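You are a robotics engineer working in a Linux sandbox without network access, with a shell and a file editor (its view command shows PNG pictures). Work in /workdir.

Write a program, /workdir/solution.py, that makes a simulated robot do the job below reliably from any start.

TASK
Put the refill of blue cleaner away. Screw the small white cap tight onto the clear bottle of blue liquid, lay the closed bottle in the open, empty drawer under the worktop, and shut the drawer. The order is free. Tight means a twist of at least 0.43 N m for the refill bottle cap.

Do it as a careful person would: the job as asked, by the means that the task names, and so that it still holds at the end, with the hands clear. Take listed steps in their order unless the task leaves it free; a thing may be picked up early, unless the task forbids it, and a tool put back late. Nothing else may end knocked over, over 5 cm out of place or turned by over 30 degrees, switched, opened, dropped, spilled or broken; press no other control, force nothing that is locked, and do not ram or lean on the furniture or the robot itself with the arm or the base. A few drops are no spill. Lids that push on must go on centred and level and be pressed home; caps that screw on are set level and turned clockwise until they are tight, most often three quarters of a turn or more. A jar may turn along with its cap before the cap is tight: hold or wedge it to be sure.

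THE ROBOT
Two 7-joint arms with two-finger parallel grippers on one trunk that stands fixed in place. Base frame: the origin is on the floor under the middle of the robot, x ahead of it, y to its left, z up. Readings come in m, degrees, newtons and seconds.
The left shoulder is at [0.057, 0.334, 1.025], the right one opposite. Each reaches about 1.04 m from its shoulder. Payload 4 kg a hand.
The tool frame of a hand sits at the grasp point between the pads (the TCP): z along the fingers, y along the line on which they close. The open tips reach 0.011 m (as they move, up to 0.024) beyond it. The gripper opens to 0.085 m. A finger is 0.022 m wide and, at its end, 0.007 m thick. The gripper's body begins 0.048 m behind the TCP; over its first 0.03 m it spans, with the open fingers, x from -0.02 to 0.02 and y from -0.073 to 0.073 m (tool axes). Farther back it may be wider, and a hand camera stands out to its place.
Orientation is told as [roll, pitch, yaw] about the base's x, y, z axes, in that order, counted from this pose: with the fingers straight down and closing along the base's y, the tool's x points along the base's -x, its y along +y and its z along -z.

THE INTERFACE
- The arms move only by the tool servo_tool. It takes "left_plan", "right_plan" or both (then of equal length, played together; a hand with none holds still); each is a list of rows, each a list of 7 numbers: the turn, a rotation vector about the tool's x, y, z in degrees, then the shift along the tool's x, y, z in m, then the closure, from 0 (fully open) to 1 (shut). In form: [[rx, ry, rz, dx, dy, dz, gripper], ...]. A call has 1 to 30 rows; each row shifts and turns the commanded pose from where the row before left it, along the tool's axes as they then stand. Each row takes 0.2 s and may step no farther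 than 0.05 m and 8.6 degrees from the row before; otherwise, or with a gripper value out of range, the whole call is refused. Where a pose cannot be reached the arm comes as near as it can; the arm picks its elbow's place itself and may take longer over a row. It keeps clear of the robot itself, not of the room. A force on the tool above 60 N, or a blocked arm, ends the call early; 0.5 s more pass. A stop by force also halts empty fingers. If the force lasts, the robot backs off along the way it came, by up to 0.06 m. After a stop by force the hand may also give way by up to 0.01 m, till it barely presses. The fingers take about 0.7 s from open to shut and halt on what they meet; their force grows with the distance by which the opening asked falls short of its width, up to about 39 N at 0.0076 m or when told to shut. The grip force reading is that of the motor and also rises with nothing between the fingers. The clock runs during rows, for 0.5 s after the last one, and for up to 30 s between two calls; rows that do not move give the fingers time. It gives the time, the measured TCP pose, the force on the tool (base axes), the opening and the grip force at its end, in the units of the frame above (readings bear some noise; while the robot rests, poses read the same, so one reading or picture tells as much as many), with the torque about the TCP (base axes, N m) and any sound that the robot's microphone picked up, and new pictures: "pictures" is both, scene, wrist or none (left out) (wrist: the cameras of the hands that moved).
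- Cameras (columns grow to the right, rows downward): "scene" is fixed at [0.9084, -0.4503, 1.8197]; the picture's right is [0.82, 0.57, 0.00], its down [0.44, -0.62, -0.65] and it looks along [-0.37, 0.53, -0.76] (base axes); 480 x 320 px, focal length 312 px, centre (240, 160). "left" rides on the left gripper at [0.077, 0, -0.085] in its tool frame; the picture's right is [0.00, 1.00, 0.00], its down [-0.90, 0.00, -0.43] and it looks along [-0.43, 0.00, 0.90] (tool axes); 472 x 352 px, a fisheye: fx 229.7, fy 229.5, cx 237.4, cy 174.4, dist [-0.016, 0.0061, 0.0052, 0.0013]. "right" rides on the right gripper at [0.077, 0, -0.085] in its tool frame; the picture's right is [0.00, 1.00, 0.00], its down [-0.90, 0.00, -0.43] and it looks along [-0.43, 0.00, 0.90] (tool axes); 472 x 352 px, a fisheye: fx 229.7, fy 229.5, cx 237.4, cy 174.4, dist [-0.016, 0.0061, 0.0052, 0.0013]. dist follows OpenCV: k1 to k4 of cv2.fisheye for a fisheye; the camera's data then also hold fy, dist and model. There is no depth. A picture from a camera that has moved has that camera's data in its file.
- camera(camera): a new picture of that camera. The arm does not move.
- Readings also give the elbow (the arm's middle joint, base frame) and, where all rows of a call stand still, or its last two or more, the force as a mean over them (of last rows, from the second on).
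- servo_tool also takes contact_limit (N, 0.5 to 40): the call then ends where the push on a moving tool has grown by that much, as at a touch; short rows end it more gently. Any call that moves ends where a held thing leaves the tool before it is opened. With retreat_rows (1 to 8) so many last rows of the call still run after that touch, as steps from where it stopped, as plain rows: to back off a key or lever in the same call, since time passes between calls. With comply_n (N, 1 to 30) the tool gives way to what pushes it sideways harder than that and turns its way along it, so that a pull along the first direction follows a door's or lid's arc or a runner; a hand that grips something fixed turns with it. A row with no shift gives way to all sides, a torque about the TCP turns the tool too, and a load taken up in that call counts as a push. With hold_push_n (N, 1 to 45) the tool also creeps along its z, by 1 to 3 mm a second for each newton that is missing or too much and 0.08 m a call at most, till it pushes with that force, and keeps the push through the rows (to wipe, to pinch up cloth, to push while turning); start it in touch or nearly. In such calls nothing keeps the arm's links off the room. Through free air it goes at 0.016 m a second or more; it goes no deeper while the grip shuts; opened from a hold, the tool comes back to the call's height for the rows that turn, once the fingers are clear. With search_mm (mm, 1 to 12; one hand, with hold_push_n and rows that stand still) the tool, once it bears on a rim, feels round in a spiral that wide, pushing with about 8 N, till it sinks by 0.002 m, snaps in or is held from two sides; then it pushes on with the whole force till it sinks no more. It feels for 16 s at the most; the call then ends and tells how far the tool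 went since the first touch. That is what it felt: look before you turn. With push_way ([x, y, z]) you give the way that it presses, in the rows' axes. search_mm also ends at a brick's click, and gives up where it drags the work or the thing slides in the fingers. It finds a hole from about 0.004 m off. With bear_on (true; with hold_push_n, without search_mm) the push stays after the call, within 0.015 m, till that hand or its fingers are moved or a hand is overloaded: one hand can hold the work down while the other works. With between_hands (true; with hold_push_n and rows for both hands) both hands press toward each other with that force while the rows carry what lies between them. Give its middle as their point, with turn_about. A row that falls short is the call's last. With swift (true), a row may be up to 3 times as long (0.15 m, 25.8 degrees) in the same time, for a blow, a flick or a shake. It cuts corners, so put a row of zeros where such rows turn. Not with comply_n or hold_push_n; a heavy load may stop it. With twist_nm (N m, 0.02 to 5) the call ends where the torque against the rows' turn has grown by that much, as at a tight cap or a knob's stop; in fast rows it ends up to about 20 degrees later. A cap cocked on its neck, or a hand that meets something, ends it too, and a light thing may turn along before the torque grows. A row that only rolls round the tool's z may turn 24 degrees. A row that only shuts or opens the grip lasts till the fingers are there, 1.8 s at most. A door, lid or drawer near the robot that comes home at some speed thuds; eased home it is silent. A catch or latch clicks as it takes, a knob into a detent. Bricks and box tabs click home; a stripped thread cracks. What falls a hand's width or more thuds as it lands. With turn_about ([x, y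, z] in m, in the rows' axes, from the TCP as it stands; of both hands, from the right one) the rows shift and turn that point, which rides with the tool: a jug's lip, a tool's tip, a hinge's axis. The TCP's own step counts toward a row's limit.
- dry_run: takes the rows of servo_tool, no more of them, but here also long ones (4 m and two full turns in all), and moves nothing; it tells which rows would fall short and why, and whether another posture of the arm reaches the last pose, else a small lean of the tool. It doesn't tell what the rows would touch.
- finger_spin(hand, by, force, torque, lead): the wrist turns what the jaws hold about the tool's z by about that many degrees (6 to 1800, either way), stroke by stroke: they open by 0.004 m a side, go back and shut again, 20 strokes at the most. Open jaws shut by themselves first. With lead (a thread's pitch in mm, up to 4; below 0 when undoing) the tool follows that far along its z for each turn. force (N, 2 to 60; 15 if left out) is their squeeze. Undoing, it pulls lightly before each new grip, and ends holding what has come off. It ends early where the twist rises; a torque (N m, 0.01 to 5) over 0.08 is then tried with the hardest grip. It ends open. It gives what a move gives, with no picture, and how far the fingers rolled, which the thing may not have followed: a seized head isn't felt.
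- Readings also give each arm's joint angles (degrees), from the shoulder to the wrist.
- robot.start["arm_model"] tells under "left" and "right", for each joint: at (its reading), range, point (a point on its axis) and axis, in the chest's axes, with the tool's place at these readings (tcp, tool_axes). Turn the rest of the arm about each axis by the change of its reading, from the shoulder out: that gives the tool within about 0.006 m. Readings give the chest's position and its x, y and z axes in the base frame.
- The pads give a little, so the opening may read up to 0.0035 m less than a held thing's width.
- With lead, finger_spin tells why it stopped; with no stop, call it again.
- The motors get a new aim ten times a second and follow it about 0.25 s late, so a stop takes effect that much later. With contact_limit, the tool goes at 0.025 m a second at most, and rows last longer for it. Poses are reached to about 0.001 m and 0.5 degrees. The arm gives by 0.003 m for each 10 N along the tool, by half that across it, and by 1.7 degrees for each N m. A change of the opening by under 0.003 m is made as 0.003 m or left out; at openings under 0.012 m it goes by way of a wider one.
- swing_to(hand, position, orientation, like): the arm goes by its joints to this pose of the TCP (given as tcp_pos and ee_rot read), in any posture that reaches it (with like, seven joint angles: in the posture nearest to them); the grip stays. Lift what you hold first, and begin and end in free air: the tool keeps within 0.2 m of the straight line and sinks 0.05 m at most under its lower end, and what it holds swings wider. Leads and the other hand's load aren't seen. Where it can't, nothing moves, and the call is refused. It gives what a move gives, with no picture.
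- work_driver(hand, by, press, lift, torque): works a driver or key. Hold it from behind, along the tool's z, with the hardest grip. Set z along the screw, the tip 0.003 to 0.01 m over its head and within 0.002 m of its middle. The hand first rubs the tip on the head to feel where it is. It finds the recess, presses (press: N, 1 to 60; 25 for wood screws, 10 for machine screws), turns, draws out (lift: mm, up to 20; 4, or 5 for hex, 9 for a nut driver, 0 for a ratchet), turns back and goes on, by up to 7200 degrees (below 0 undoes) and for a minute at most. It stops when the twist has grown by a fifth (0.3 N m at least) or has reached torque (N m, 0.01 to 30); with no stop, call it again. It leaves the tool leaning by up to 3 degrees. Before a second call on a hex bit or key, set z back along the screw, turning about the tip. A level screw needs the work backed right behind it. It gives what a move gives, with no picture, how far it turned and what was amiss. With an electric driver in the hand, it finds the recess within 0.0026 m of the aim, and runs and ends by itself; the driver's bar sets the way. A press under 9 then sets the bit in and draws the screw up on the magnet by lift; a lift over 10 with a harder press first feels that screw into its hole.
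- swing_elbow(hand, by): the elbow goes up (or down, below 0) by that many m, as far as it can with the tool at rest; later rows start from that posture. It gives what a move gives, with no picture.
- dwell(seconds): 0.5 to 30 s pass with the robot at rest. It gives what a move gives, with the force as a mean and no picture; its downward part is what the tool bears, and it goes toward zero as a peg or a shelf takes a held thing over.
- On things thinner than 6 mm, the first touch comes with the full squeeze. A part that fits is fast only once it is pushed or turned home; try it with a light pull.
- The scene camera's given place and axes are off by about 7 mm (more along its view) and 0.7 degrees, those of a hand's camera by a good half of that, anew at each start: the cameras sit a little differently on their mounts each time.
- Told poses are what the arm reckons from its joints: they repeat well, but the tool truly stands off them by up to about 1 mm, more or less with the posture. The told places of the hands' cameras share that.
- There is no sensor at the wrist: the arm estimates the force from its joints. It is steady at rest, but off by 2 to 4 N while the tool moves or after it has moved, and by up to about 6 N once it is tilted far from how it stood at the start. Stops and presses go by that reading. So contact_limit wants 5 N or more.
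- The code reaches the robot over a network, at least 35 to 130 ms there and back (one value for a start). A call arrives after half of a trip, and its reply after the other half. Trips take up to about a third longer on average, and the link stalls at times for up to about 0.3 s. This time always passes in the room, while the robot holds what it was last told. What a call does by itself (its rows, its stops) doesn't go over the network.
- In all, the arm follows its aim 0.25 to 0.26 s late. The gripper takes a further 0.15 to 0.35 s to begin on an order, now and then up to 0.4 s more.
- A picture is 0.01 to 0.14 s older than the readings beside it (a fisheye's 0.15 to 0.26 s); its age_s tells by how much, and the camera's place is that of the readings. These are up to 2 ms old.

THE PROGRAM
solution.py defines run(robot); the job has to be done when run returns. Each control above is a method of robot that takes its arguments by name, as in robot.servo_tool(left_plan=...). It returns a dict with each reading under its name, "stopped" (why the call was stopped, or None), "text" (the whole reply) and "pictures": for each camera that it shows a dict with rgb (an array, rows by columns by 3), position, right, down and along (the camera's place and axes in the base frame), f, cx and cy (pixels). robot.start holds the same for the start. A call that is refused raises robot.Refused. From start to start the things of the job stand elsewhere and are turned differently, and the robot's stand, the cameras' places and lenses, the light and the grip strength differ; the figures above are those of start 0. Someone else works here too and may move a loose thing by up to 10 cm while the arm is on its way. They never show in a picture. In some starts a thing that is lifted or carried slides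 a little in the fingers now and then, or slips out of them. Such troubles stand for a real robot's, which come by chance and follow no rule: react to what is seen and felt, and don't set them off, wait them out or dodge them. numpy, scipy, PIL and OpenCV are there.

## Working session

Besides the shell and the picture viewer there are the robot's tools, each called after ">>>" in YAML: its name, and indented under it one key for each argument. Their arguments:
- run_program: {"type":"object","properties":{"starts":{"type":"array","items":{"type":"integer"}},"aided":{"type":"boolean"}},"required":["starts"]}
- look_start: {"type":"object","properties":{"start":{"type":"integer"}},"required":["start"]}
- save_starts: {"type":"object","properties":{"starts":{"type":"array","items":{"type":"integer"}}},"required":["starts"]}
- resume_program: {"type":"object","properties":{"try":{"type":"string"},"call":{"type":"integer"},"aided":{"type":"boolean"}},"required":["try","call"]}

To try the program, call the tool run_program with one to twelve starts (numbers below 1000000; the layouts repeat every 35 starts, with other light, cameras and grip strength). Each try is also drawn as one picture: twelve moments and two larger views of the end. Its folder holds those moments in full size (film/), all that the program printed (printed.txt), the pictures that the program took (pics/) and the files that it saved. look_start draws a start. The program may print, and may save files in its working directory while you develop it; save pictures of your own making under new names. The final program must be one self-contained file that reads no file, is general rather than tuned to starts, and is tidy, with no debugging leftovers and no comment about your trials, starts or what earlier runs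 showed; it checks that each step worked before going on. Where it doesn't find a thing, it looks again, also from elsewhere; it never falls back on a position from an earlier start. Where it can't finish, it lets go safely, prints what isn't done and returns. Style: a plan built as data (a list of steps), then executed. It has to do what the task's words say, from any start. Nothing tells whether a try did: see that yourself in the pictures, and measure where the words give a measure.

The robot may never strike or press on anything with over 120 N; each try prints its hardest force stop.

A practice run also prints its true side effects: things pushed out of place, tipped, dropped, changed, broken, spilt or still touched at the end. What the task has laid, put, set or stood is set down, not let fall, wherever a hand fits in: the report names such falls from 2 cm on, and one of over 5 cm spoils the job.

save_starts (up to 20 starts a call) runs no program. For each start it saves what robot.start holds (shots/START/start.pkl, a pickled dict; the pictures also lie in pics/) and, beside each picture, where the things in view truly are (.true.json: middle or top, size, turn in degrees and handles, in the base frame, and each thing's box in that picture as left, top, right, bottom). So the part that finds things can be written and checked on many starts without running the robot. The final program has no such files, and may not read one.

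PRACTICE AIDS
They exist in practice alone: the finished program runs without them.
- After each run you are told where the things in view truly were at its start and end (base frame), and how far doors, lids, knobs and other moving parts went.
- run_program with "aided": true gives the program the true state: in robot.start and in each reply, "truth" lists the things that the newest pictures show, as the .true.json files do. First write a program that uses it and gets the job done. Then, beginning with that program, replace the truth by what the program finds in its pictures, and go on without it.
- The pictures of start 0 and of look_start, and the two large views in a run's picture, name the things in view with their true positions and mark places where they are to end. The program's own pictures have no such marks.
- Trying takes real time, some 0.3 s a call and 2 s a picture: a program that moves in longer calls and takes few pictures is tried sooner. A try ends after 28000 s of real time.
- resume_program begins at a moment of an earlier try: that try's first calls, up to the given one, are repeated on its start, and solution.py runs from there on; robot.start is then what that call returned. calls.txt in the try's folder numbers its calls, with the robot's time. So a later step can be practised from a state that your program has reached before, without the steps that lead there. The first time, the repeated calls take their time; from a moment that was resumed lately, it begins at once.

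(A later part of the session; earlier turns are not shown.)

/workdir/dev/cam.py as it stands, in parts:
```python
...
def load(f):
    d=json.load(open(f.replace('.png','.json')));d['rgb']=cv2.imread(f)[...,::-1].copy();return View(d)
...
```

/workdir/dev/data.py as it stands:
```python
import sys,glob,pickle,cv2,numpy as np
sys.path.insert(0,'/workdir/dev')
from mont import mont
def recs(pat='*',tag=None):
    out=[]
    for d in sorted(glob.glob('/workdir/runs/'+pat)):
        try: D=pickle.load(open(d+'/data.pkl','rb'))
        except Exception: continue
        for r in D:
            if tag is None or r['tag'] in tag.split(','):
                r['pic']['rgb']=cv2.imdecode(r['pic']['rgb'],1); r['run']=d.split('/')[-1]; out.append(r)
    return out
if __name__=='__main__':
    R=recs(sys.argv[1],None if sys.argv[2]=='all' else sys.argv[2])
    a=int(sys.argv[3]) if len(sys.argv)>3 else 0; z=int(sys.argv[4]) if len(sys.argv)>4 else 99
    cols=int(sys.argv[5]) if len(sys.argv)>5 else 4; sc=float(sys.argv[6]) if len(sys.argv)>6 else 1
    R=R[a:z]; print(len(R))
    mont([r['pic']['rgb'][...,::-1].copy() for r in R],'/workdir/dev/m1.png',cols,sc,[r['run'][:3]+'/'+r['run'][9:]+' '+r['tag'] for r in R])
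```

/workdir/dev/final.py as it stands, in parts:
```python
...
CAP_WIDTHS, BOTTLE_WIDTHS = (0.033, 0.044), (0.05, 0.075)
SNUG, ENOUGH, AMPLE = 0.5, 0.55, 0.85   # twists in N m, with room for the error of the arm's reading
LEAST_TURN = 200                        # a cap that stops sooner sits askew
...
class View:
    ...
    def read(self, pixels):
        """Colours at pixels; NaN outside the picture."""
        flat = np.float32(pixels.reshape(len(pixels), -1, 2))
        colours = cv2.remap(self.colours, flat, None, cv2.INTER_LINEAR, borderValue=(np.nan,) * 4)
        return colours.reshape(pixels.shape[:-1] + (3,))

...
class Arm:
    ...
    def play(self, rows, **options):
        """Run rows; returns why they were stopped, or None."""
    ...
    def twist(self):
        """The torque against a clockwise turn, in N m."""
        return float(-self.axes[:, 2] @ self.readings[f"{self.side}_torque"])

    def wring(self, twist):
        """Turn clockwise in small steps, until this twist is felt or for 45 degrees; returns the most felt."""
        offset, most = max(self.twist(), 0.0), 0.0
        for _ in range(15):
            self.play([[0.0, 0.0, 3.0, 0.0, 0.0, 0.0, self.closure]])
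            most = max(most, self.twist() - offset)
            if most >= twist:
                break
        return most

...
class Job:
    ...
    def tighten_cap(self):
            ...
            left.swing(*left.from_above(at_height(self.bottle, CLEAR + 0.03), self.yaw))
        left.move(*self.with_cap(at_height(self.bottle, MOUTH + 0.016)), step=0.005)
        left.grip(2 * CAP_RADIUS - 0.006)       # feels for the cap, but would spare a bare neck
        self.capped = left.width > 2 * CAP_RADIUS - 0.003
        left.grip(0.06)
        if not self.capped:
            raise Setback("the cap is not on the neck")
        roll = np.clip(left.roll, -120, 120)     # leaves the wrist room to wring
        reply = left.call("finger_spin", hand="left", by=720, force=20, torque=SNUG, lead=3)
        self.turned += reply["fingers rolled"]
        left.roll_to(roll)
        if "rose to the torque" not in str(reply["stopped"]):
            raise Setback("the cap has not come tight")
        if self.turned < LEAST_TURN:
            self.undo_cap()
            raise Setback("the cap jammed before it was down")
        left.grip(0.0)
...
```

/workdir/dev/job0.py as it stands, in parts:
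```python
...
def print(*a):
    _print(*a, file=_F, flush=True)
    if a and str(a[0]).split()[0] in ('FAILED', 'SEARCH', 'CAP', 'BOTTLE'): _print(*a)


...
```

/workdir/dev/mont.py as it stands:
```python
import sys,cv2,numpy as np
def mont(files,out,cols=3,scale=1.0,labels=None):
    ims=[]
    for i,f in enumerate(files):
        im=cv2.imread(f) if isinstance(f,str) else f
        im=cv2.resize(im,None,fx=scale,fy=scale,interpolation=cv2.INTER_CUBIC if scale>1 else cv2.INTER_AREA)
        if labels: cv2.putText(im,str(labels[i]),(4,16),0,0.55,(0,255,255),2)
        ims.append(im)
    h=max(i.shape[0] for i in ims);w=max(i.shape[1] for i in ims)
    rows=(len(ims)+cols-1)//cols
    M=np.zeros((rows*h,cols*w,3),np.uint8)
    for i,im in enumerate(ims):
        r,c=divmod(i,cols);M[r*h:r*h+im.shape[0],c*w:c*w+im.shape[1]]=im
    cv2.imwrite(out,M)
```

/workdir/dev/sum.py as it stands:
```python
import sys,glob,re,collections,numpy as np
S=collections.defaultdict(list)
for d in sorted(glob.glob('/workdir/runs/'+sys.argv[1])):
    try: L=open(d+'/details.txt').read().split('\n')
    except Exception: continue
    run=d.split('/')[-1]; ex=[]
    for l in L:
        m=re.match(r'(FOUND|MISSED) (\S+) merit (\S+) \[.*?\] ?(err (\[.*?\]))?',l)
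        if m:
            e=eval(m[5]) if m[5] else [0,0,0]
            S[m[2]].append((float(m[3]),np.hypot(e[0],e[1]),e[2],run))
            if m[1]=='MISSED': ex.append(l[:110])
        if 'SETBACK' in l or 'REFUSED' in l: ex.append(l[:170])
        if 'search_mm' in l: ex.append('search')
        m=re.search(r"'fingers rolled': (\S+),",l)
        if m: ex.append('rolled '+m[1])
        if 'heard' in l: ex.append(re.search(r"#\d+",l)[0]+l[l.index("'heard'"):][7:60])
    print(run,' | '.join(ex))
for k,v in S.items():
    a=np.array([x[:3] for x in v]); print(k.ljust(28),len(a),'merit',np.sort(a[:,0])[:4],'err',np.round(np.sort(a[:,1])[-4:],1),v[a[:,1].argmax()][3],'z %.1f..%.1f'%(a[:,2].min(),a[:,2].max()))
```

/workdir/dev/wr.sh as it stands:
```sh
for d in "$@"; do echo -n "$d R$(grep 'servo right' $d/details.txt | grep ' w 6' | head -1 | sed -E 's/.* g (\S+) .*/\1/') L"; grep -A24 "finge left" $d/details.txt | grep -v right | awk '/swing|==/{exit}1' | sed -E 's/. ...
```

```bash
cd /workdir && sh dev/wr.sh runs/042*; for d in runs/042*; do echo $d; grep "REL\|heard" $d/details.txt | cut -c1-230; done; python - <<'E'
import glob,pickle
for d in sorted(glob.glob('/workdir/runs/042*')):
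    D=pickle.load(open(d+'/data.pkl','rb'))
    for r in D:
        if 'seat_cap' in r['tag']:
            T=r['T']; c=T['refill bottle cap']; b=T['refill bottle']; print(d[-3:],(c['yaw']-b['yaw'])%360, c['yaw'],b['yaw'])
E
ls runs | cut -c1-3 | uniq -c | tr '\n' ' '; ls dev
```

```text
runs/042_start213 R41.9 L41.1: 0.01 0.03 0.08 REL 0.62 0.82 0.78 0.77 1.14 REL 1.35 REL 1.24 REL 1.33 REL 1.25 REL 1.16 REL 1.02 REL
runs/042_start222 R L43.6: 0.02 -0.01 -0.06 REL 0.51 0.64 0.95 REL 1.36 REL 1.53 REL 1.55 REL 1.31 REL 1.24 REL 0.88 REL
runs/042_start224 R41.4 L43.6: 0.04 0.06 0.07 REL 0.69 0.86 0.86 1.39 REL 1.31 REL 1.23 REL 0.96 REL 0.8 REL 1.01 REL 1.07 REL
runs/042_start213
REL before 80.0 cap 51.0 bottle -29.0 92.0 twist 0.08 roll 117.5
REL after 72.0 cap 39.0 bottle -33.0 92.0 twist 1.14 roll 129.5
REL extra 72.0 cap 38.0 bottle -34.0 91.0 twist 1.35 roll 132.0
REL extra 71.0 cap 38.0 bottle -33.0 92.0 twist 1.24 roll 134.9
REL extra 71.0 cap 38.0 bottle -33.0 91.0 twist 1.33 roll 137.6
REL extra 71.0 cap 38.0 bottle -33.0 91.0 twist 1.25 roll 140.4
REL extra 71.0 cap 38.0 bottle -33.0 91.0 twist 1.16 roll 143.6
REL extra 71.0 cap 38.0 bottle -33.0 92.0 twist 1.02 roll 146.5
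runs/042_start222
REL before 186.0 cap 50.0 bottle -136.0 91.0 twist -0.06 roll 115.2
REL after 180.0 cap 43.0 bottle -137.0 91.0 twist 0.95 roll 121.6
REL extra 180.0 cap 41.0 bottle -139.0 91.0 twist 1.36 roll 124.3
REL extra 180.0 cap 41.0 bottle -139.0 91.0 twist 1.53 roll 126.6
REL extra 180.0 cap 41.0 bottle -139.0 92.0 twist 1.55 roll 129.8
REL extra 180.0 cap 41.0 bottle -139.0 91.0 twist 1.31 roll 132.5
REL extra 181.0 cap 42.0 bottle -139.0 92.0 twist 1.24 roll 135.5
REL extra 180.0 cap 42.0 bottle -138.0 92.0 twist 0.88 roll 138.6
runs/042_start224
REL before 162.0 cap 51.0 bottle -111.0 92.0 twist 0.07 roll 117.0
REL after 157.0 cap 43.0 bottle -114.0 91.0 twist 1.40 roll 126.2
REL extra 157.0 cap 43.0 bottle -114.0 91.0 twist 1.31 roll 129.2
REL extra 156.0 cap 43.0 bottle -113.0 91.0 twist 1.23 roll 132.1
REL extra 156.0 cap 43.0 bottle -113.0 91.0 twist 0.96 roll 135.2
REL extra 157.0 cap 44.0 bottle -113.0 91.0 twist 0.80 roll 138.1
REL extra 156.0 cap 43.0 bottle -113.0 91.0 twist 1.01 roll 140.7
REL extra 157.0 cap 43.0 bottle -114.0 92.0 twist 1.07 roll 143.1
213 71.0 46.0 -25.0
213 73.0 46.0 -27.0
213 72.0 46.0 -26.0
222 182.0 46.0 -136.0
222 181.0 46.0 -135.0
222 181.0 46.0 -135.0
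224 157.0 45.0 -112.0
224 158.0 46.0 -112.0
224 158.0 46.0 -112.0
      1 002       1 003       1 004       1 005       1 006       1 007       1 008       1 009       1 010       2 011      12 012       1 013       1 014       1 015       3 016      12 017      10 018       1 019       1 020       1 021       1 022       1 023       1 024       1 025       1 026       1 027       1 028       1 029       1 030       1 031       8 032       4 033       4 034       5 035       4 036       5 037       2 038      10 039      10 040       3 041       3 042 base.py
cam.py
core.py
core0.py
data.py
e1.py
e2.py
e3.py
e4.py
e5.py
e6.py
e7.py
final.py
final_v1.py
final_v2.py
inject.py
inject2.py
job0.py
leak.py
m1.png
m2.png
mont.py
pics.py
probe.py
shim.py
st.py
sum.py
sw.py
t1.py
t10.py
t11.py
t12.py
t13.py
t14.py
t15.py
t16.py
t17.py
t18.py
t19.py
t2.py
t20.py
t21.py
t22.py
t23.py
t24.py
t25.py
t26.py
t3.py
t4.py
t5.py
t6.py
t7.py
t8.py
t9.py
trip.py
truth.py
vis.py
vis0.py
wr.sh
x1.py
x2.py
```

```bash
cd /workdir && python - <<'E'
p='dev/final.py'
s=open(p).read()
def rep(a,b,n=1):
    global s
    assert s.count(a)==n,(a,s.count(a))
    s=s.replace(a,b)
rep('''        """Turn clockwise in small steps, until this twist is felt or for 45 degrees; returns the most felt."""
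        offset, most = max(self.twist(), 0.0), 0.0
        for _ in range(15):
            self.play([[0.0, 0.0, 3.0, 0.0, 0.0, 0.0, self.closure]])
            most = max(most, self.twist() - offset)
''','''        """Turn clockwise in small steps, until this twist lasts or for 45 degrees; returns the most that lasted."""
        offset, felt, most = max(self.twist(), 0.0), [0.0, 0.0], 0.0
        for _ in range(15):
            self.play([[0.0, 0.0, 3.0, 0.0, 0.0, 0.0, self.closure]])
            felt.append(self.twist() - offset)
            most = max(most, np.mean(felt[-3:]))
''')
rep('''SNUG, ENOUGH, AMPLE = 0.5, 0.55, 0.85   #''','''ENOUGH, AMPLE = 0.5, 0.85               #''')
rep('torque=SNUG','torque=ENOUGH')
open(p,'w').write(s)
E
grep -H "Could not" runs/0[0-3]*/printed.txt runs/04*/printed.txt | grep -v "runs/03[3-8]" | cut -c1-170 | uniq -c | head -60
python - <<'E'
# did anything get moved by someone else in aided runs? compare true cap/bottle place over the records before they are first gripped
import glob,pickle,numpy as np
for d in sorted(glob.glob('/workdir/runs/*')):
    try: D=pickle.load(open(d+'/data.pkl','rb'))
    except Exception: continue
    for name,tags in (('refill bottle cap',('take_cap','overview','side_view')),('refill bottle',('take_cap','overview','side_view','survey'))):
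        P=[np.array(r['T'][name]['centre']) for r in D if name in r.get('T',{}) and any(t in r['tag'] for t in tags)][:14]
        if P and max(np.linalg.norm(p-P[0]) for p in P)>0.006: print(d[-14:],name,np.round(max(np.linalg.norm(p-P[0]) for p in P),3))
E
```

```text
      1 runs/016_start11/printed.txt:Could not pick up the cap: the cap is not to be seen where it was looked for.
      1 runs/016_start11/printed.txt:Could not pick up the cap: the left hand did not get there (out of reach).
      1 runs/016_start11/printed.txt:Could not screw the cap tight: the left hand did not get there (out of reach).
      1 runs/016_start13/printed.txt:Could not pick up the cap: the left hand did not get there (out of reach).
      1 runs/016_start13/printed.txt:Could not screw the cap tight: the left hand did not get there (out of reach).
      1 runs/016_start17/printed.txt:Could not pick up the cap: the left hand did not get there (out of reach).
      1 runs/016_start17/printed.txt:Could not screw the cap tight: the left hand did not get there (out of reach).
      1 runs/017_start40/printed.txt:Could not pick up the cap: the cap is not to be seen where it was looked for.
      5 runs/017_start42/printed.txt:Could not shut the drawer: the right hand did not get there (out of reach).
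      1 runs/017_start43/printed.txt:Could not lay the bottle in the drawer: the check after it failed.
      1 runs/018_start46/printed.txt:Could not pick up the cap: the cap is not to be seen where it was looked for.
      5 runs/018_start49/printed.txt:Could not pick up the cap: the cap is not to be seen where it was looked for.
      1 runs/018_start77/printed.txt:Could not pick up the cap: the bottle has come in the way.
      1 runs/018_start77/printed.txt:Could not pick up the cap: the bottle stood too close to the cap.
      5 runs/032_start49/printed.txt:Could not pick up the cap: the cap is not to be seen where it was looked for.
      1 runs/032_start70/printed.txt:Could not find the worktop and the drawer: it found no way there; nothing moved.
      5 runs/032_start70/printed.txt:Could not stand the bottle where both hands reach: the right hand did not get there (out of reach).
      1 runs/032_start70/printed.txt:Could not withdraw the hands: the right hand did not get there (out of reach).
```

```bash
cd /workdir && cat dev/final.py dev/shim.py > solution.py; python -c "import ast;ast.parse(open('solution.py').read())"
```

```text
(no output)
```

>>> run_program:
  starts: [245,246,247,248,249,285,251,252,253,254]

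```text
start 245: the program ran to its end; ended at 239 s after 113 calls; force stops 0; side effects: none; picture: runs/043_start245/film.png
truly, at the start (base frame, m): refill bottle middle [0.766, 0.187, 1.006], turned -148.0 degrees; second sink unit drawer inside top [0.669, -0.116, 0.622], turned -45.0 degrees; second sink unit drawer middle [0.623, -0.162, 0.643], slid to 0.4 (shut 0.0, open 0.475); refill bottle cap middle [0.595, 0.211, 0.918], turned 45.0 degrees; tea mug middle [0.501, 0.387, 0.957], turned -125.0 degrees
truly, at the end (base frame, m): refill bottle middle [0.882, 0.117, 0.658], turned 136.0 degrees; second sink unit drawer middle [0.906, 0.121, 0.643], slid to -0.0 (shut 0.0, open 0.475); tea mug middle [0.501, 0.387, 0.957], turned -125.0 degrees; soap pump middle [0.578, 0.551, 1.045], slid to -0.0 (shut 0.0, open 0.013); nail brush middle [0.7, 0.386, 0.927], turned 25.0 degrees
truly, parts that move: second sink unit drawer slides from 0 (shut) to 475 (open) mm: 400 at the start, -0 to 400 on the way, -0 at the end; soap pump slides from 0 (shut) to 13 (open) mm: -0 at the start, -0 to -0 on the way, -0 at the end; top sink unit drawer slides from 0 (shut) to 475 (open) mm: 0 at the start, 0 to 0 on the way, 0 at the end; third sink unit drawer slides from 0 (shut) to 475 (open) mm: 0 at the start, 0 to 0 on the way, 0 at the end
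The bottle is capped and lies in the shut drawer.

start 246: the program ran to its end; ended at 232 s after 113 calls; force stops 0; side effects: none; picture: runs/043_start246/film.png
truly, at the start (base frame, m): refill bottle middle [0.745, 0.039, 1.006], turned 99.0 degrees; second sink unit drawer inside top [0.669, -0.116, 0.622], turned -45.0 degrees; second sink unit drawer middle [0.623, -0.162, 0.643], slid to 0.4 (shut 0.0, open 0.475); refill bottle cap middle [0.603, 0.15, 0.918], turned 45.0 degrees; tea mug middle [0.501, 0.387, 0.957], turned -125.0 degrees
truly, at the end (base frame, m): refill bottle middle [0.875, 0.117, 0.658], turned 135.0 degrees; second sink unit drawer middle [0.906, 0.121, 0.643], slid to -0.0 (shut 0.0, open 0.475); tea mug middle [0.501, 0.387, 0.957], turned -125.0 degrees; soap pump middle [0.578, 0.551, 1.045], slid to -0.0 (shut 0.0, open 0.013); nail brush middle [0.708, 0.326, 0.927], turned 25.0 degrees; top sink unit drawer middle [0.906, 0.121, 0.788], slid to 0.0 (shut 0.0, open 0.475)
truly, parts that move: second sink unit drawer slides from 0 (shut) to 475 (open) mm: 400 at the start, -0 to 400 on the way, -0 at the end; soap pump slides from 0 (shut) to 13 (open) mm: -0 at the start, -0 to -0 on the way, -0 at the end; top sink unit drawer slides from 0 (shut) to 475 (open) mm: 0 at the start, 0 to 0 on the way, 0 at the end; third sink unit drawer slides from 0 (shut) to 475 (open) mm: 0 at the start, 0 to 0 on the way, 0 at the end
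The bottle is capped and lies in the shut drawer.

start 247: the program ran to its end; ended at 233 s after 113 calls; force stops 0; side effects: none; picture: runs/043_start247/film.png
truly, at the start (base frame, m): refill bottle middle [0.761, 0.047, 1.006], turned 83.0 degrees; second sink unit drawer inside top [0.669, -0.045, 0.622], turned -45.0 degrees; second sink unit drawer middle [0.623, -0.091, 0.643], slid to 0.4 (shut 0.0, open 0.475); refill bottle cap middle [0.682, 0.194, 0.918], turned 45.0 degrees
truly, at the end (base frame, m): refill bottle middle [0.894, 0.165, 0.658], turned 135.0 degrees; second sink unit drawer middle [0.906, 0.191, 0.643], slid to -0.0 (shut 0.0, open 0.475); tea mug middle [0.501, 0.458, 0.957], turned -125.0 degrees; soap pump middle [0.578, 0.621, 1.045], slid to -0.0 (shut 0.0, open 0.013); nail brush middle [0.787, 0.37, 0.927], turned 25.0 degrees
truly, parts that move: second sink unit drawer slides from 0 (shut) to 475 (open) mm: 400 at the start, -0 to 400 on the way, -0 at the end; top sink unit drawer slides from 0 (shut) to 475 (open) mm: 0 at the start, 0 to 0 on the way, 0 at the end; soap pump slides from 0 (shut) to 13 (open) mm: -0 at the start, -0 to -0 on the way, -0 at the end
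The bottle is capped and lies in the shut drawer.

start 248: the program ran to its end; ended at 241 s after 118 calls; force stops 0; side effects: none; picture: runs/043_start248/film.png
truly, at the start (base frame, m): refill bottle middle [0.759, 0.259, 1.006], turned -29.0 degrees; second sink unit drawer inside top [0.704, -0.081, 0.622], turned -45.0 degrees; second sink unit drawer middle [0.658, -0.127, 0.643], slid to 0.4 (shut 0.0, open 0.475); tea mug middle [0.536, 0.423, 0.957], turned -125.0 degrees; refill bottle cap middle [0.637, 0.24, 0.918], turned 45.0 degrees
truly, at the end (base frame, m): refill bottle middle [0.93, 0.137, 0.658], turned -47.0 degrees; second sink unit drawer middle [0.941, 0.156, 0.643], slid to -0.0 (shut 0.0, open 0.475); tea mug middle [0.536, 0.423, 0.957], turned -125.0 degrees; soap pump middle [0.613, 0.586, 1.045], slid to -0.0 (shut 0.0, open 0.013); nail brush middle [0.742, 0.415, 0.927], turned 25.0 degrees
truly, parts that move: second sink unit drawer slides from 0 (shut) to 475 (open) mm: 400 at the start, -0 to 400 on the way, -0 at the end; soap pump slides from 0 (shut) to 13 (open) mm: -0 at the start, -0 to -0 on the way, -0 at the end; top sink unit drawer slides from 0 (shut) to 475 (open) mm: 0 at the start, 0 to 0 on the way, 0 at the end; third sink unit drawer slides from 0 (shut) to 475 (open) mm: 0 at the start, 0 to 0 on the way, 0 at the end
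The bottle is capped and lies in the shut drawer.

start 249: the program ran to its end; ended at 237 s after 123 calls; force stops 0; side effects: none; picture: runs/043_start249/film.png
truly, at the start (base frame, m): refill bottle middle [0.974, -0.041, 1.006], turned 122.0 degrees; second sink unit drawer inside top [0.669, -0.116, 0.622], turned -45.0 degrees; second sink unit drawer middle [0.623, -0.162, 0.643], slid to 0.4 (shut 0.0, open 0.475); tea mug middle [0.501, 0.387, 0.957], turned -125.0 degrees
truly, at the end (base frame, m): refill bottle middle [0.89, 0.119, 0.658], turned 136.0 degrees; second sink unit drawer middle [0.906, 0.121, 0.643], slid to -0.0 (shut 0.0, open 0.475); tea mug middle [0.501, 0.387, 0.957], turned -125.0 degrees; soap pump middle [0.578, 0.551, 1.045], slid to -0.0 (shut 0.0, open 0.013); nail brush middle [0.792, 0.294, 0.927], turned 25.0 degrees
truly, parts that move: second sink unit drawer slides from 0 (shut) to 475 (open) mm: 400 at the start, -0 to 400 on the way, -0 at the end; soap pump slides from 0 (shut) to 13 (open) mm: -0 at the start, -0 to -0 on the way, -0 at the end; top sink unit drawer slides from 0 (shut) to 475 (open) mm: 0 at the start, 0 to 0 on the way, 0 at the end; third sink unit drawer slides from 0 (shut) to 475 (open) mm: 0 at the start, 0 to 0 on the way, 0 at the end
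The bottle is capped and lies in the shut drawer.

start 285: the program ran to its end; ended at 257 s after 134 calls; force stops 0; side effects: none; picture: runs/043_start285/film.png
truly, at the start (base frame, m): refill bottle middle [0.757, 0.068, 1.006], turned -1.0 degrees; second sink unit drawer inside top [0.669, -0.116, 0.622], turned -45.0 degrees; second sink unit drawer middle [0.623, -0.162, 0.643], slid to 0.4 (shut 0.0, open 0.475); tea mug middle [0.501, 0.387, 0.957], turned -125.0 degrees
truly, at the end (base frame, m): refill bottle middle [0.877, 0.119, 0.658], turned -45.0 degrees; second sink unit drawer middle [0.906, 0.121, 0.643], slid to -0.0 (shut 0.0, open 0.475); tea mug middle [0.501, 0.387, 0.957], turned -125.0 degrees; soap pump middle [0.578, 0.551, 1.045], slid to -0.0 (shut 0.0, open 0.013); nail brush middle [0.776, 0.31, 0.927], turned 25.0 degrees
truly, parts that move: second sink unit drawer slides from 0 (shut) to 475 (open) mm: 400 at the start, -0 to 400 on the way, -0 at the end; soap pump slides from 0 (shut) to 13 (open) mm: -0 at the start, -0 to -0 on the way, -0 at the end; top sink unit drawer slides from 0 (shut) to 475 (open) mm: 0 at the start, 0 to 0 on the way, 0 at the end; third sink unit drawer slides from 0 (shut) to 475 (open) mm: 0 at the start, 0 to 0 on the way, 0 at the end
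Could not pick up the cap: the cap is not to be seen where it was looked for.
The bottle is capped and lies in the shut drawer.

start 251: the program ran to its end; ended at 235 s after 124 calls; force stops 0; side effects: none; picture: runs/043_start251/film.png
truly, at the start (base frame, m): refill bottle middle [0.686, 0.151, 1.006], turned 140.0 degrees; second sink unit drawer inside top [0.704, -0.081, 0.622], turned -45.0 degrees; second sink unit drawer middle [0.658, -0.127, 0.643], slid to 0.4 (shut 0.0, open 0.475); tea mug middle [0.536, 0.423, 0.957], turned -125.0 degrees; refill bottle cap middle [0.632, 0.245, 0.918], turned 45.0 degrees
truly, at the end (base frame, m): refill bottle middle [0.911, 0.147, 0.658], turned 135.0 degrees; second sink unit drawer middle [0.941, 0.156, 0.643], slid to -0.0 (shut 0.0, open 0.475); tea mug middle [0.536, 0.423, 0.957], turned -125.0 degrees; soap pump middle [0.613, 0.586, 1.045], slid to -0.0 (shut 0.0, open 0.013); nail brush middle [0.737, 0.42, 0.927], turned 25.0 degrees
truly, parts that move: second sink unit drawer slides from 0 (shut) to 475 (open) mm: 400 at the start, -0 to 400 on the way, -0 at the end; soap pump slides from 0 (shut) to 13 (open) mm: -0 at the start, -0 to -0 on the way, -0 at the end; top sink unit drawer slides from 0 (shut) to 475 (open) mm: 0 at the start, 0 to 0 on the way, 0 at the end; third sink unit drawer slides from 0 (shut) to 475 (open) mm: 0 at the start, 0 to 0 on the way, 0 at the end
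The bottle is capped and lies in the shut drawer.

start 252: the program ran to its end; ended at 242 s after 124 calls; force stops 0; side effects: none; picture: runs/043_start252/film.png
truly, at the start (base frame, m): refill bottle middle [0.699, 0.234, 1.006], turned -51.0 degrees; second sink unit drawer inside top [0.634, -0.081, 0.622], turned -45.0 degrees; second sink unit drawer middle [0.588, -0.127, 0.643], slid to 0.4 (shut 0.0, open 0.475); tea mug middle [0.465, 0.423, 0.957], turned -125.0 degrees; refill bottle cap middle [0.639, 0.167, 0.918], turned 45.0 degrees
truly, at the end (base frame, m): refill bottle middle [0.843, 0.154, 0.658], turned -45.0 degrees; second sink unit drawer middle [0.87, 0.156, 0.643], slid to -0.0 (shut 0.0, open 0.475); tea mug middle [0.465, 0.423, 0.957], turned -125.0 degrees; soap pump middle [0.543, 0.586, 1.045], slid to -0.0 (shut 0.0, open 0.013); nail brush middle [0.744, 0.342, 0.927], turned 25.0 degrees
truly, parts that move: second sink unit drawer slides from 0 (shut) to 475 (open) mm: 400 at the start, -0 to 400 on the way, -0 at the end; top sink unit drawer slides from 0 (shut) to 475 (open) mm: 0 at the start, 0 to 0 on the way, 0 at the end; soap pump slides from 0 (shut) to 13 (open) mm: -0 at the start, -0 to -0 on the way, -0 at the end; third sink unit drawer slides from 0 (shut) to 475 (open) mm: 0 at the start, 0 to 0 on the way, 0 at the end
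The bottle is capped and lies in the shut drawer.

start 253: the program ran to its end; ended at 243 s after 124 calls; force stops 0; side effects: none; picture: runs/043_start253/film.png
truly, at the start (base frame, m): refill bottle middle [0.813, -0.031, 1.006], turned -157.0 degrees; second sink unit drawer inside top [0.669, -0.116, 0.622], turned -45.0 degrees; second sink unit drawer middle [0.623, -0.162, 0.643], slid to 0.4 (shut 0.0, open 0.475); refill bottle cap middle [0.596, 0.143, 0.918], turned 45.0 degrees; tea mug middle [0.501, 0.387, 0.957], turned -125.0 degrees
truly, at the end (base frame, m): refill bottle middle [0.87, 0.115, 0.658], turned 136.0 degrees; second sink unit drawer middle [0.906, 0.121, 0.643], slid to -0.0 (shut 0.0, open 0.475); tea mug middle [0.501, 0.387, 0.957], turned -125.0 degrees; soap pump middle [0.578, 0.551, 1.045], slid to -0.0 (shut 0.0, open 0.013); nail brush middle [0.701, 0.319, 0.927], turned 25.0 degrees
truly, parts that move: second sink unit drawer slides from 0 (shut) to 475 (open) mm: 400 at the start, -0 to 400 on the way, -0 at the end; soap pump slides from 0 (shut) to 13 (open) mm: -0 at the start, -0 to -0 on the way, -0 at the end; top sink unit drawer slides from 0 (shut) to 475 (open) mm: 0 at the start, 0 to 0 on the way, 0 at the end; third sink unit drawer slides from 0 (shut) to 475 (open) mm: 0 at the start, 0 to 0 on the way, 0 at the end
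The bottle is capped and lies in the shut drawer.

start 254: the program ran to its end; ended at 252 s after 120 calls; force stops 0; side effects: none; picture: runs/043_start254/film.png
truly, at the start (base frame, m): refill bottle middle [0.914, -0.075, 1.006], turned -88.0 degrees; second sink unit drawer inside top [0.74, -0.116, 0.622], turned -45.0 degrees; second sink unit drawer middle [0.694, -0.162, 0.643], slid to 0.4 (shut 0.0, open 0.475); tea mug middle [0.571, 0.387, 0.957], turned -125.0 degrees
truly, at the end (base frame, m): refill bottle middle [0.952, 0.106, 0.658], turned -44.0 degrees; second sink unit drawer middle [0.976, 0.121, 0.643], slid to -0.0 (shut 0.0, open 0.475); tea mug middle [0.571, 0.387, 0.957], turned -125.0 degrees; soap pump middle [0.649, 0.551, 1.045], slid to -0.0 (shut 0.0, open 0.013)
truly, parts that move: second sink unit drawer slides from 0 (shut) to 475 (open) mm: 400 at the start, -0 to 400 on the way, -0 at the end; soap pump slides from 0 (shut) to 13 (open) mm: -0 at the start, -0 to -0 on the way, -0 at the end; top sink unit drawer slides from 0 (shut) to 475 (open) mm: 0 at the start, 0 to 0 on the way, 0 at the end
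The bottle is capped and lies in the shut drawer.
```

>>> run_program:
  starts: [255,256,257,258,259,260,261,262,263,264]

```text
start 255: the program ran to its end; ended at 245 s after 124 calls; force stops 0; side effects: none; picture: runs/044_start255/film.png
truly, at the start (base frame, m): refill bottle middle [0.726, 0.153, 1.006], turned -154.0 degrees; second sink unit drawer inside top [0.704, -0.081, 0.622], turned -45.0 degrees; second sink unit drawer middle [0.658, -0.127, 0.643], slid to 0.4 (shut 0.0, open 0.475); refill bottle cap middle [0.61, 0.158, 0.918], turned 45.0 degrees; tea mug middle [0.536, 0.423, 0.957], turned -125.0 degrees
truly, at the end (base frame, m): refill bottle middle [0.93, 0.142, 0.658], turned 135.0 degrees; second sink unit drawer middle [0.941, 0.156, 0.643], slid to -0.0 (shut 0.0, open 0.475); tea mug middle [0.536, 0.423, 0.957], turned -125.0 degrees; soap pump middle [0.613, 0.586, 1.045], slid to -0.0 (shut 0.0, open 0.013); nail brush middle [0.715, 0.333, 0.927], turned 25.0 degrees
truly, parts that move: second sink unit drawer slides from 0 (shut) to 475 (open) mm: 400 at the start, -0 to 400 on the way, -0 at the end; soap pump slides from 0 (shut) to 13 (open) mm: -0 at the start, -0 to -0 on the way, -0 at the end; top sink unit drawer slides from 0 (shut) to 475 (open) mm: 0 at the start, 0 to 0 on the way, 0 at the end; third sink unit drawer slides from 0 (shut) to 475 (open) mm: 0 at the start, 0 to 0 on the way, 0 at the end
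The bottle is capped and lies in the shut drawer.

start 256: the program ran to its end; ended at 226 s after 112 calls; force stops 0; side effects: none; picture: runs/044_start256/film.png
truly, at the start (base frame, m): refill bottle middle [0.713, 0.02, 1.006], turned 31.0 degrees; second sink unit drawer inside top [0.634, -0.081, 0.622], turned -45.0 degrees; second sink unit drawer middle [0.588, -0.127, 0.643], slid to 0.4 (shut 0.0, open 0.475); refill bottle cap middle [0.564, 0.182, 0.918], turned 45.0 degrees; tea mug middle [0.465, 0.423, 0.957], turned -125.0 degrees
truly, at the end (base frame, m): refill bottle middle [0.854, 0.141, 0.658], turned -44.0 degrees; second sink unit drawer middle [0.87, 0.156, 0.643], slid to -0.0 (shut 0.0, open 0.475); tea mug middle [0.465, 0.423, 0.957], turned -125.0 degrees; soap pump middle [0.543, 0.586, 1.045], slid to -0.0 (shut 0.0, open 0.013); nail brush middle [0.668, 0.357, 0.927], turned 25.0 degrees
truly, parts that move: second sink unit drawer slides from 0 (shut) to 475 (open) mm: 400 at the start, -0 to 400 on the way, -0 at the end; soap pump slides from 0 (shut) to 13 (open) mm: -0 at the start, -0 to -0 on the way, -0 at the end; top sink unit drawer slides from 0 (shut) to 475 (open) mm: 0 at the start, 0 to 0 on the way, 0 at the end
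The bottle is capped and lies in the shut drawer.

start 257: the program ran to its end; ended at 224 s after 112 calls; force stops 0; side effects: none; picture: runs/044_start257/film.png
truly, at the start (base frame, m): refill bottle middle [0.684, 0.083, 1.006], turned -147.0 degrees; second sink unit drawer inside top [0.634, -0.081, 0.622], turned -45.0 degrees; second sink unit drawer middle [0.588, -0.127, 0.643], slid to 0.4 (shut 0.0, open 0.475); refill bottle cap middle [0.539, 0.157, 0.918], turned 45.0 degrees; tea mug middle [0.465, 0.423, 0.957], turned -125.0 degrees
truly, at the end (base frame, m): refill bottle middle [0.861, 0.136, 0.658], turned -45.0 degrees; second sink unit drawer middle [0.87, 0.156, 0.643], slid to -0.0 (shut 0.0, open 0.475); tea mug middle [0.465, 0.423, 0.957], turned -125.0 degrees; soap pump middle [0.543, 0.586, 1.045], slid to -0.0 (shut 0.0, open 0.013); nail brush middle [0.644, 0.332, 0.927], turned 25.0 degrees; top sink unit drawer middle [0.87, 0.156, 0.788], slid to 0.0 (shut 0.0, open 0.475)
truly, parts that move: second sink unit drawer slides from 0 (shut) to 475 (open) mm: 400 at the start, -0 to 400 on the way, -0 at the end; soap pump slides from 0 (shut) to 13 (open) mm: -0 at the start, -0 to -0 on the way, -0 at the end; top sink unit drawer slides from 0 (shut) to 475 (open) mm: 0 at the start, 0 to 0 on the way, 0 at the end; third sink unit drawer slides from 0 (shut) to 475 (open) mm: 0 at the start, 0 to 0 on the way, 0 at the end
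The bottle is capped and lies in the shut drawer.

start 258: the program ran to its end; ended at 206 s after 101 calls; force stops 0; side effects: none; picture: runs/044_start258/film.png
truly, at the start (base frame, m): refill bottle middle [0.53, 0.221, 1.006], turned 5.0 degrees; second sink unit drawer inside top [0.669, -0.116, 0.622], turned -45.0 degrees; second sink unit drawer middle [0.623, -0.162, 0.643], slid to 0.4 (shut 0.0, open 0.475); soap pump middle [0.578, 0.551, 1.045], slid to -0.0 (shut 0.0, open 0.013); tap spout middle [0.495, 0.848, 1.182], turned to 0.0 degrees (shut 0.0, open 60.0); tea mug middle [0.501, 0.387, 0.957], turned -125.0 degrees
truly, at the end (base frame, m): refill bottle middle [0.877, 0.124, 0.658], turned -44.0 degrees; second sink unit drawer middle [0.906, 0.121, 0.643], slid to -0.0 (shut 0.0, open 0.475); tea mug middle [0.501, 0.387, 0.957], turned -125.0 degrees; soap pump middle [0.578, 0.551, 1.045], slid to -0.0 (shut 0.0, open 0.013); nail brush middle [0.69, 0.308, 0.927], turned 25.0 degrees
truly, parts that move: second sink unit drawer slides from 0 (shut) to 475 (open) mm: 400 at the start, -0 to 400 on the way, -0 at the end; soap pump slides from 0 (shut) to 13 (open) mm: -0 at the start, -0 to -0 on the way, -0 at the end; tap spout turns from 0 (shut) to 60 (open) degrees: 0 at the start, 0 to 0 on the way, 0 at the end; top sink unit drawer slides from 0 (shut) to 475 (open) mm: 0 at the start, 0 to 0 on the way, 0 at the end
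The bottle is capped and lies in the shut drawer.

start 259: the program ran to its end; ended at 231 s after 122 calls; force stops 0; side effects: none; picture: runs/044_start259/film.png
truly, at the start (base frame, m): refill bottle middle [0.738, 0.032, 1.006], turned -130.0 degrees; second sink unit drawer inside top [0.669, -0.116, 0.622], turned -45.0 degrees; second sink unit drawer middle [0.623, -0.162, 0.643], slid to 0.4 (shut 0.0, open 0.475); tea mug middle [0.501, 0.387, 0.957], turned -125.0 degrees; refill bottle cap middle [0.653, 0.201, 0.918], turned 45.0 degrees
truly, at the end (base frame, m): refill bottle middle [0.88, 0.111, 0.658], turned -46.0 degrees; second sink unit drawer middle [0.906, 0.121, 0.643], slid to -0.0 (shut 0.0, open 0.475); tea mug middle [0.501, 0.387, 0.957], turned -125.0 degrees; soap pump middle [0.578, 0.551, 1.045], slid to -0.0 (shut 0.0, open 0.013); nail brush middle [0.758, 0.376, 0.927], turned 25.0 degrees
truly, parts that move: second sink unit drawer slides from 0 (shut) to 475 (open) mm: 400 at the start, -0 to 400 on the way, -0 at the end; soap pump slides from 0 (shut) to 13 (open) mm: -0 at the start, -0 to -0 on the way, -0 at the end; top sink unit drawer slides from 0 (shut) to 475 (open) mm: 0 at the start, 0 to 0 on the way, 0 at the end; third sink unit drawer slides from 0 (shut) to 475 (open) mm: 0 at the start, 0 to 0 on the way, 0 at the end
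The bottle is capped and lies in the shut drawer.

start 260: the program ran to its end; ended at 231 s after 112 calls; force stops 0; side effects: none; picture: runs/044_start260/film.png
truly, at the start (base frame, m): refill bottle middle [0.863, -0.132, 1.006], turned -14.0 degrees; second sink unit drawer inside top [0.669, -0.116, 0.622], turned -45.0 degrees; second sink unit drawer middle [0.623, -0.162, 0.643], slid to 0.4 (shut 0.0, open 0.475); tea mug middle [0.501, 0.387, 0.957], turned -125.0 degrees; refill bottle cap middle [0.694, 0.112, 0.918], turned 45.0 degrees
truly, at the end (base frame, m): refill bottle middle [0.883, 0.116, 0.658], turned -45.0 degrees; second sink unit drawer middle [0.906, 0.121, 0.643], slid to -0.0 (shut 0.0, open 0.475); tea mug middle [0.501, 0.387, 0.957], turned -125.0 degrees; soap pump middle [0.578, 0.551, 1.045], slid to -0.0 (shut 0.0, open 0.013); nail brush middle [0.798, 0.288, 0.927], turned 25.0 degrees
truly, parts that move: second sink unit drawer slides from 0 (shut) to 475 (open) mm: 400 at the start, -0 to 400 on the way, -0 at the end; soap pump slides from 0 (shut) to 13 (open) mm: -0 at the start, -0 to -0 on the way, -0 at the end; top sink unit drawer slides from 0 (shut) to 475 (open) mm: 0 at the start, 0 to 0 on the way, 0 at the end; third sink unit drawer slides from 0 (shut) to 475 (open) mm: 0 at the start, 0 to 0 on the way, 0 at the end
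The bottle is capped and lies in the shut drawer.

start 261: the program ran to its end; ended at 250 s after 123 calls; force stops 0; side effects: none; picture: runs/044_start261/film.png
truly, at the start (base frame, m): refill bottle middle [0.856, 0.088, 1.006], turned 142.0 degrees; second sink unit drawer inside top [0.74, -0.116, 0.622], turned -45.0 degrees; second sink unit drawer middle [0.694, -0.162, 0.643], slid to 0.4 (shut 0.0, open 0.475); tea mug middle [0.571, 0.387, 0.957], turned -125.0 degrees; refill bottle cap middle [0.672, 0.205, 0.918], turned 45.0 degrees
truly, at the end (base frame, m): refill bottle middle [0.937, 0.121, 0.658], turned 136.0 degrees; second sink unit drawer middle [0.976, 0.121, 0.643], slid to -0.0 (shut 0.0, open 0.475); tea mug middle [0.571, 0.387, 0.957], turned -125.0 degrees; soap pump middle [0.649, 0.551, 1.045], slid to -0.0 (shut 0.0, open 0.013); nail brush middle [0.776, 0.38, 0.927], turned 25.0 degrees
truly, parts that move: second sink unit drawer slides from 0 (shut) to 475 (open) mm: 400 at the start, -0 to 400 on the way, -0 at the end; soap pump slides from 0 (shut) to 13 (open) mm: -0 at the start, -0 to -0 on the way, -0 at the end; top sink unit drawer slides from 0 (shut) to 475 (open) mm: 0 at the start, 0 to 0 on the way, 0 at the end; third sink unit drawer slides from 0 (shut) to 475 (open) mm: 0 at the start, 0 to 0 on the way, 0 at the end
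The bottle is capped and lies in the shut drawer.

start 262: the program ran to its end; ended at 247 s after 123 calls; force stops 0; side effects: none; picture: runs/044_start262/film.png
truly, at the start (base frame, m): refill bottle middle [0.992, 0.053, 1.006], turned -154.0 degrees; second sink unit drawer inside top [0.74, -0.116, 0.622], turned -45.0 degrees; second sink unit drawer middle [0.694, -0.162, 0.643], slid to 0.4 (shut 0.0, open 0.475); tea mug middle [0.571, 0.387, 0.957], turned -125.0 degrees
truly, at the end (base frame, m): refill bottle middle [0.95, 0.109, 0.658], turned 135.0 degrees; second sink unit drawer middle [0.976, 0.121, 0.643], slid to -0.0 (shut 0.0, open 0.475); tea mug middle [0.571, 0.387, 0.957], turned -125.0 degrees; soap pump middle [0.649, 0.551, 1.045], slid to -0.0 (shut 0.0, open 0.013)
truly, parts that move: second sink unit drawer slides from 0 (shut) to 475 (open) mm: 400 at the start, -0 to 400 on the way, -0 at the end; soap pump slides from 0 (shut) to 13 (open) mm: -0 at the start, -0 to -0 on the way, -0 at the end; top sink unit drawer slides from 0 (shut) to 475 (open) mm: 0 at the start, 0 to 0 on the way, 0 at the end; third sink unit drawer slides from 0 (shut) to 475 (open) mm: 0 at the start, 0 to 0 on the way, 0 at the end
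The bottle is capped and lies in the shut drawer.

start 263: the program ran to its end; ended at 243 s after 114 calls; force stops 0; side effects: none; picture: runs/044_start263/film.png
truly, at the start (base frame, m): refill bottle middle [0.934, -0.065, 1.006], turned 22.0 degrees; second sink unit drawer inside top [0.669, -0.116, 0.622], turned -45.0 degrees; second sink unit drawer middle [0.623, -0.162, 0.643], slid to 0.4 (shut 0.0, open 0.475); tea mug middle [0.501, 0.387, 0.957], turned -125.0 degrees; refill bottle cap middle [0.693, 0.113, 0.918], turned 45.0 degrees
truly, at the end (base frame, m): refill bottle middle [0.89, 0.097, 0.658], turned 133.0 degrees; second sink unit drawer middle [0.906, 0.121, 0.643], slid to -0.0 (shut 0.0, open 0.475); tea mug middle [0.501, 0.387, 0.957], turned -125.0 degrees; soap pump middle [0.578, 0.551, 1.045], slid to -0.0 (shut 0.0, open 0.013); nail brush middle [0.798, 0.288, 0.927], turned 25.0 degrees
truly, parts that move: second sink unit drawer slides from 0 (shut) to 475 (open) mm: 400 at the start, -0 to 400 on the way, -0 at the end; soap pump slides from 0 (shut) to 13 (open) mm: -0 at the start, -0 to -0 on the way, -0 at the end; top sink unit drawer slides from 0 (shut) to 475 (open) mm: 0 at the start, 0 to 0 on the way, 0 at the end; third sink unit drawer slides from 0 (shut) to 475 (open) mm: 0 at the start, 0 to 0 on the way, 0 at the end
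The bottle is capped and lies in the shut drawer.

start 264: the program ran to its end; ended at 236 s after 111 calls; force stops 0; side effects: none; picture: runs/044_start264/film.png
truly, at the start (base frame, m): refill bottle middle [0.716, 0.032, 1.006], turned 120.0 degrees; second sink unit drawer inside top [0.669, -0.116, 0.622], turned -45.0 degrees; second sink unit drawer middle [0.623, -0.162, 0.643], slid to 0.4 (shut 0.0, open 0.475); refill bottle cap middle [0.598, 0.146, 0.918], turned 45.0 degrees; tea mug middle [0.501, 0.387, 0.957], turned -125.0 degrees
truly, at the end (base frame, m): refill bottle middle [0.885, 0.119, 0.658], turned 135.0 degrees; second sink unit drawer middle [0.906, 0.121, 0.643], slid to -0.0 (shut 0.0, open 0.475); tea mug middle [0.501, 0.387, 0.957], turned -125.0 degrees; soap pump middle [0.578, 0.551, 1.045], slid to -0.0 (shut 0.0, open 0.013); nail brush middle [0.703, 0.321, 0.927], turned 25.0 degrees
truly, parts that move: second sink unit drawer slides from 0 (shut) to 475 (open) mm: 400 at the start, -0 to 400 on the way, -0 at the end; soap pump slides from 0 (shut) to 13 (open) mm: -0 at the start, -0 to -0 on the way, -0 at the end; top sink unit drawer slides from 0 (shut) to 475 (open) mm: 0 at the start, 0 to 0 on the way, 0 at the end
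The bottle is capped and lies in the shut drawer.
```

```bash
cd /workdir && python dev/sum.py '04[34]*'; sh dev/wr.sh runs/04[34]*; sed -n 1,45p runs/043_start285/details.txt | cut -c1-150 | grep -v "servo\|swing"; python dev/data.py 043_start285 left:take_cap,left:take_cap/overview,left:overview,left:take_cap/overview 0 9 3 1 ; python - <<'E'
import pickle
print([r['tag'] for r in pickle.load(open('/workdir/runs/043_start285/data.pkl','rb'))])
E
```

```text
043_start245 rolled 336.0 | #111: 'click'}
043_start246 search | rolled 351.0 | #111: 'click'}
043_start247 rolled 341.0 | #111: 'click'}
043_start248 search | rolled 332.0 | #116: 'click'}
043_start249 rolled 322.0 | #121: 'click'}
043_start251 rolled 348.0 | #122: 'click'}
043_start252 rolled 332.0 | #122: 'click'}
043_start253 search | rolled 326.0 | #122: 'click'}
043_start254 search | rolled 322.0 | #118: 'click'}
043_start285 MISSED take_cap/find_cap merit 0.12 [672.0, 133.0, 910.0]  | SETBACK take_cap Setback('the cap is not to be seen where it was looked for') | rolled 348.0 | #132: 'click'}
044_start255 rolled 342.0 | #122: 'click'}
044_start256 rolled 336.0 | #110: 'click'}
044_start257 rolled 345.0 | #110: 'click'}
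044_start258 rolled 379.0 | #99: 'click'}
044_start259 rolled 342.0 | #120: 'click'}
044_start260 rolled 322.0 | #110: 'click'}
044_start261 rolled 341.0 | #121: 'click'}
044_start262 rolled 322.0 | #121: 'click'}
044_start263 rolled 342.0 | #112: 'click'}
044_start264 rolled 326.0 | #109: 'click'}
survey/find_edge             20 merit [0.39 0.43 0.44 0.49] err [0. 0. 0. 0.] 043_start245 z 0.0..0.0
survey/find_drawer           20 merit [0.74 0.74 0.76 0.76] err [0. 0. 0. 0.] 043_start245 z 0.0..0.0
sight_bottle/find_bottle     142 merit [0.56 0.84 0.87 0.98] err [0. 0. 0. 0.] 043_start245 z 0.0..0.0
take_cap/spot_cap            21 merit [0.47 0.56 0.58 0.78] err [0. 0. 0. 0.] 043_start245 z 0.0..0.0
take_cap/find_cap            63 merit [0.12 0.19 0.21 0.28] err [0. 0. 0. 0.] 043_start245 z 0.0..0.0
grasp_bottle/fit_bottle      118 merit [0.54 0.58 0.59 0.59] err [0. 0. 0. 0.] 043_start245 z 0.0..0.0
held_cap/fit_cap             60 merit [0.46 0.51 0.53 0.59] err [0. 0. 0. 0.] 043_start245 z 0.0..0.0
runs/043_start245 R40.2 L40.8: 0.09 0.07 0.02 0.65 0.81 0.79 1.07
runs/043_start246 R28.9 L29.5: -0.25 -0.18 -0.2 0.42 0.72 1.12 0.96
runs/043_start247 R30.6 L30.6: 0.0 -0.07 0.0 0.58 0.65 0.78 0.95 0.91
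runs/043_start248 R30.1 L30.5: 0.13 0.12 0.08 0.4 0.6 0.7 0.61 0.75 0.88 0.94 1.0
runs/043_start249 R23.3 L24.6: -0.14 -0.03 0.04 0.67 0.88 0.84 0.86 0.67 0.74 0.56 0.67 0.89 0.96 0.76 0.81 0.54 0.46 0.67
runs/043_start251 R29.1 L29.5: -0.07 -0.01 0.03 0.69 0.63 0.68 0.82 0.8 0.79 0.93 0.69 0.82 0.87 0.77 0.61 0.66 0.74 1.0
runs/043_start252 R31.9 L31.5: -0.01 -0.04 0.05 0.37 0.43 0.79 0.6 0.46 0.58 0.86 0.74 0.81 0.84 0.72 0.69 0.57 0.73 1.02
runs/043_start253 R29.8 L31.8: 0.13 0.11 0.14 0.57 0.69 0.79 0.81 0.87 0.76 0.64 0.9 0.95 0.95 0.85 0.81 0.73 0.73 0.77
runs/043_start254 R29.5 L29.6: 0.06 0.04 0.02 0.68 0.74 0.7 0.81 0.92 0.82 0.64 0.67 0.9 0.95 1.05
runs/043_start285 R27.8 L27.3: 0.2 0.04 -0.01 0.69 0.91 0.99
runs/044_start255 R32.4 L33.2: -0.11 0.06 0.12 0.66 0.71 0.93 0.66 0.56 0.46 0.36 0.41 0.77 0.72 0.9 0.61 0.58 0.85 0.79
runs/044_start256 R35.0 L36.0: -0.1 -0.13 -0.1 0.55 0.72 1.15 1.2
runs/044_start257 R31.1 L29.7: 0.15 0.06 0.03 0.67 0.79 0.99 1.1
runs/044_start258 R26.8 L26.4: 0.04 0.01 0.01 0.76 0.73 0.91 0.82 0.84 1.03
runs/044_start259 R24.5 L26.9: 0.05 0.15 0.08 0.55 0.9 0.84 0.86 0.87 0.97 0.7 0.76 0.77 0.84 0.64 0.91 0.92 1.04
runs/044_start260 R27.9 L29.6: 0.06 0.05 -0.03 0.67 0.76 0.83 1.03
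runs/044_start261 R29.4 L29.1: 0.16 0.13 0.13 0.71 0.56 0.4 0.62 0.68 0.75 0.94 0.94 0.8 0.86 0.83 0.93 0.66 0.92 1.08
runs/044_start262 R23.5 L24.3: 0.03 -0.09 0.06 0.78 0.84 0.9 0.83 0.88 0.84 0.67 0.74 0.6 0.75 0.8 0.57 0.86 1.06 1.11
runs/044_start263 R34.0 L34.1: -0.21 -0.1 -0.14 0.4 0.64 0.65 0.79 0.95 1.03
runs/044_start264 R43.6 L43.3: 0.04 0.08 0.04 0.8 0.86 1.11
== survey attempt 0
FOUND survey/find_edge merit 0.53 [392.0, 482.0] 
FOUND survey/find_drawer merit 0.79 [466.0, -304.0, 0.0] 
== level_right attempt 0
== take_cap attempt 0
FOUND sight_bottle/find_bottle merit 1.72 [762.0, 74.0, 910.0] 
FOUND take_cap/spot_cap merit 1.24 [674.0, 135.0, 910.0] 
FOUND take_cap/find_cap merit 0.50 [671.0, 132.0, 910.0] 
FOUND sight_bottle/find_bottle merit 1.70 [766.0, 81.0, 910.0] 
FOUND take_cap/find_cap merit 0.61 [671.0, 132.0, 910.0] 
FOUND sight_bottle/find_bottle merit 1.79 [769.0, 81.0, 910.0] 
MISSED take_cap/find_cap merit 0.12 [672.0, 133.0, 910.0] 
SETBACK take_cap Setback('the cap is not to be seen where it was looked for')
== regroup attempt 0
== take_cap attempt 1
FOUND sight_bottle/find_bottle merit 2.00 [760.0, 72.0, 910.0] 
FOUND take_cap/spot_cap merit 0.58 [670.0, 142.0, 910.0] 
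FOUND take_cap/find_cap merit 0.64 [669.0, 131.0, 910.0] 
FOUND sight_bottle/find_bottle merit 1.72 [762.0, 74.0, 910.0] 
FOUND take_cap/find_cap merit 0.56 [672.0, 132.0, 910.0] 
FOUND sight_bottle/find_bottle merit 1.74 [762.0, 66.0, 910.0] 
FOUND take_cap/find_cap merit 0.43 [672.0, 133.0, 910.0] 
FOUND sight_bottle/find_bottle merit 1.45 [769.0, 81.0, 910.0] 
2
['left:survey/overview', 'right:<module>/survey', 'right:<module>/level_right', 'left:take_cap/overview', 'scene:take_cap/sight_bottle', 'right:take_cap/sight_bottle', 'right:take_cap/side_view', 'left:<module>/take_cap', 'scene:take_cap/sight_bottle', 'right:take_cap/sight_bottle', 'left:<module>/take_cap', 'scene:take_cap/sight_bottle', 'right:take_cap/sight_bottle', 'left:<module>/take_cap', 'left:take_cap/overview', 'scene:take_cap/sight_bottle', 'right:take_cap/sight_bottle', 'right:take_cap/side_view', 'left:<module>/take_cap', 'scene:take_cap/sight_bottle', 'right:take_cap/sight_bottle', 'left:<module>/take_cap', 'scene:take_cap/sight_bottle', 'right:take_cap/sight_bottle', 'left:<module>/take_cap', 'scene:take_cap/sight_bottle', 'right:take_cap/sight_bottle', 'scene:grasp_bottle/sight_bottle', 'right:grasp_bottle/sight_bottle', 'right:bring_bottle/grasp_bottle', 'right:bring_bottle/grasp_bottle', 'scene:grasp_bottle/sight_bottle', 'right:grasp_bottle/sight_bottle', 'right:hold_bottle/grasp_bottle', 'right:hold_bottle/grasp_bottle', 'left:seat_cap/held_cap', 'left:seat_cap/held_cap', 'left:seat_cap/held_cap', 'scene:grasp_bottle/sight_bottle', 'right:grasp_bottle/sight_bottle', 'right:lay_bottle/grasp_bottle', 'right:lay_bottle/grasp_bottle', 'right:<module>/lay_bottle']
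```

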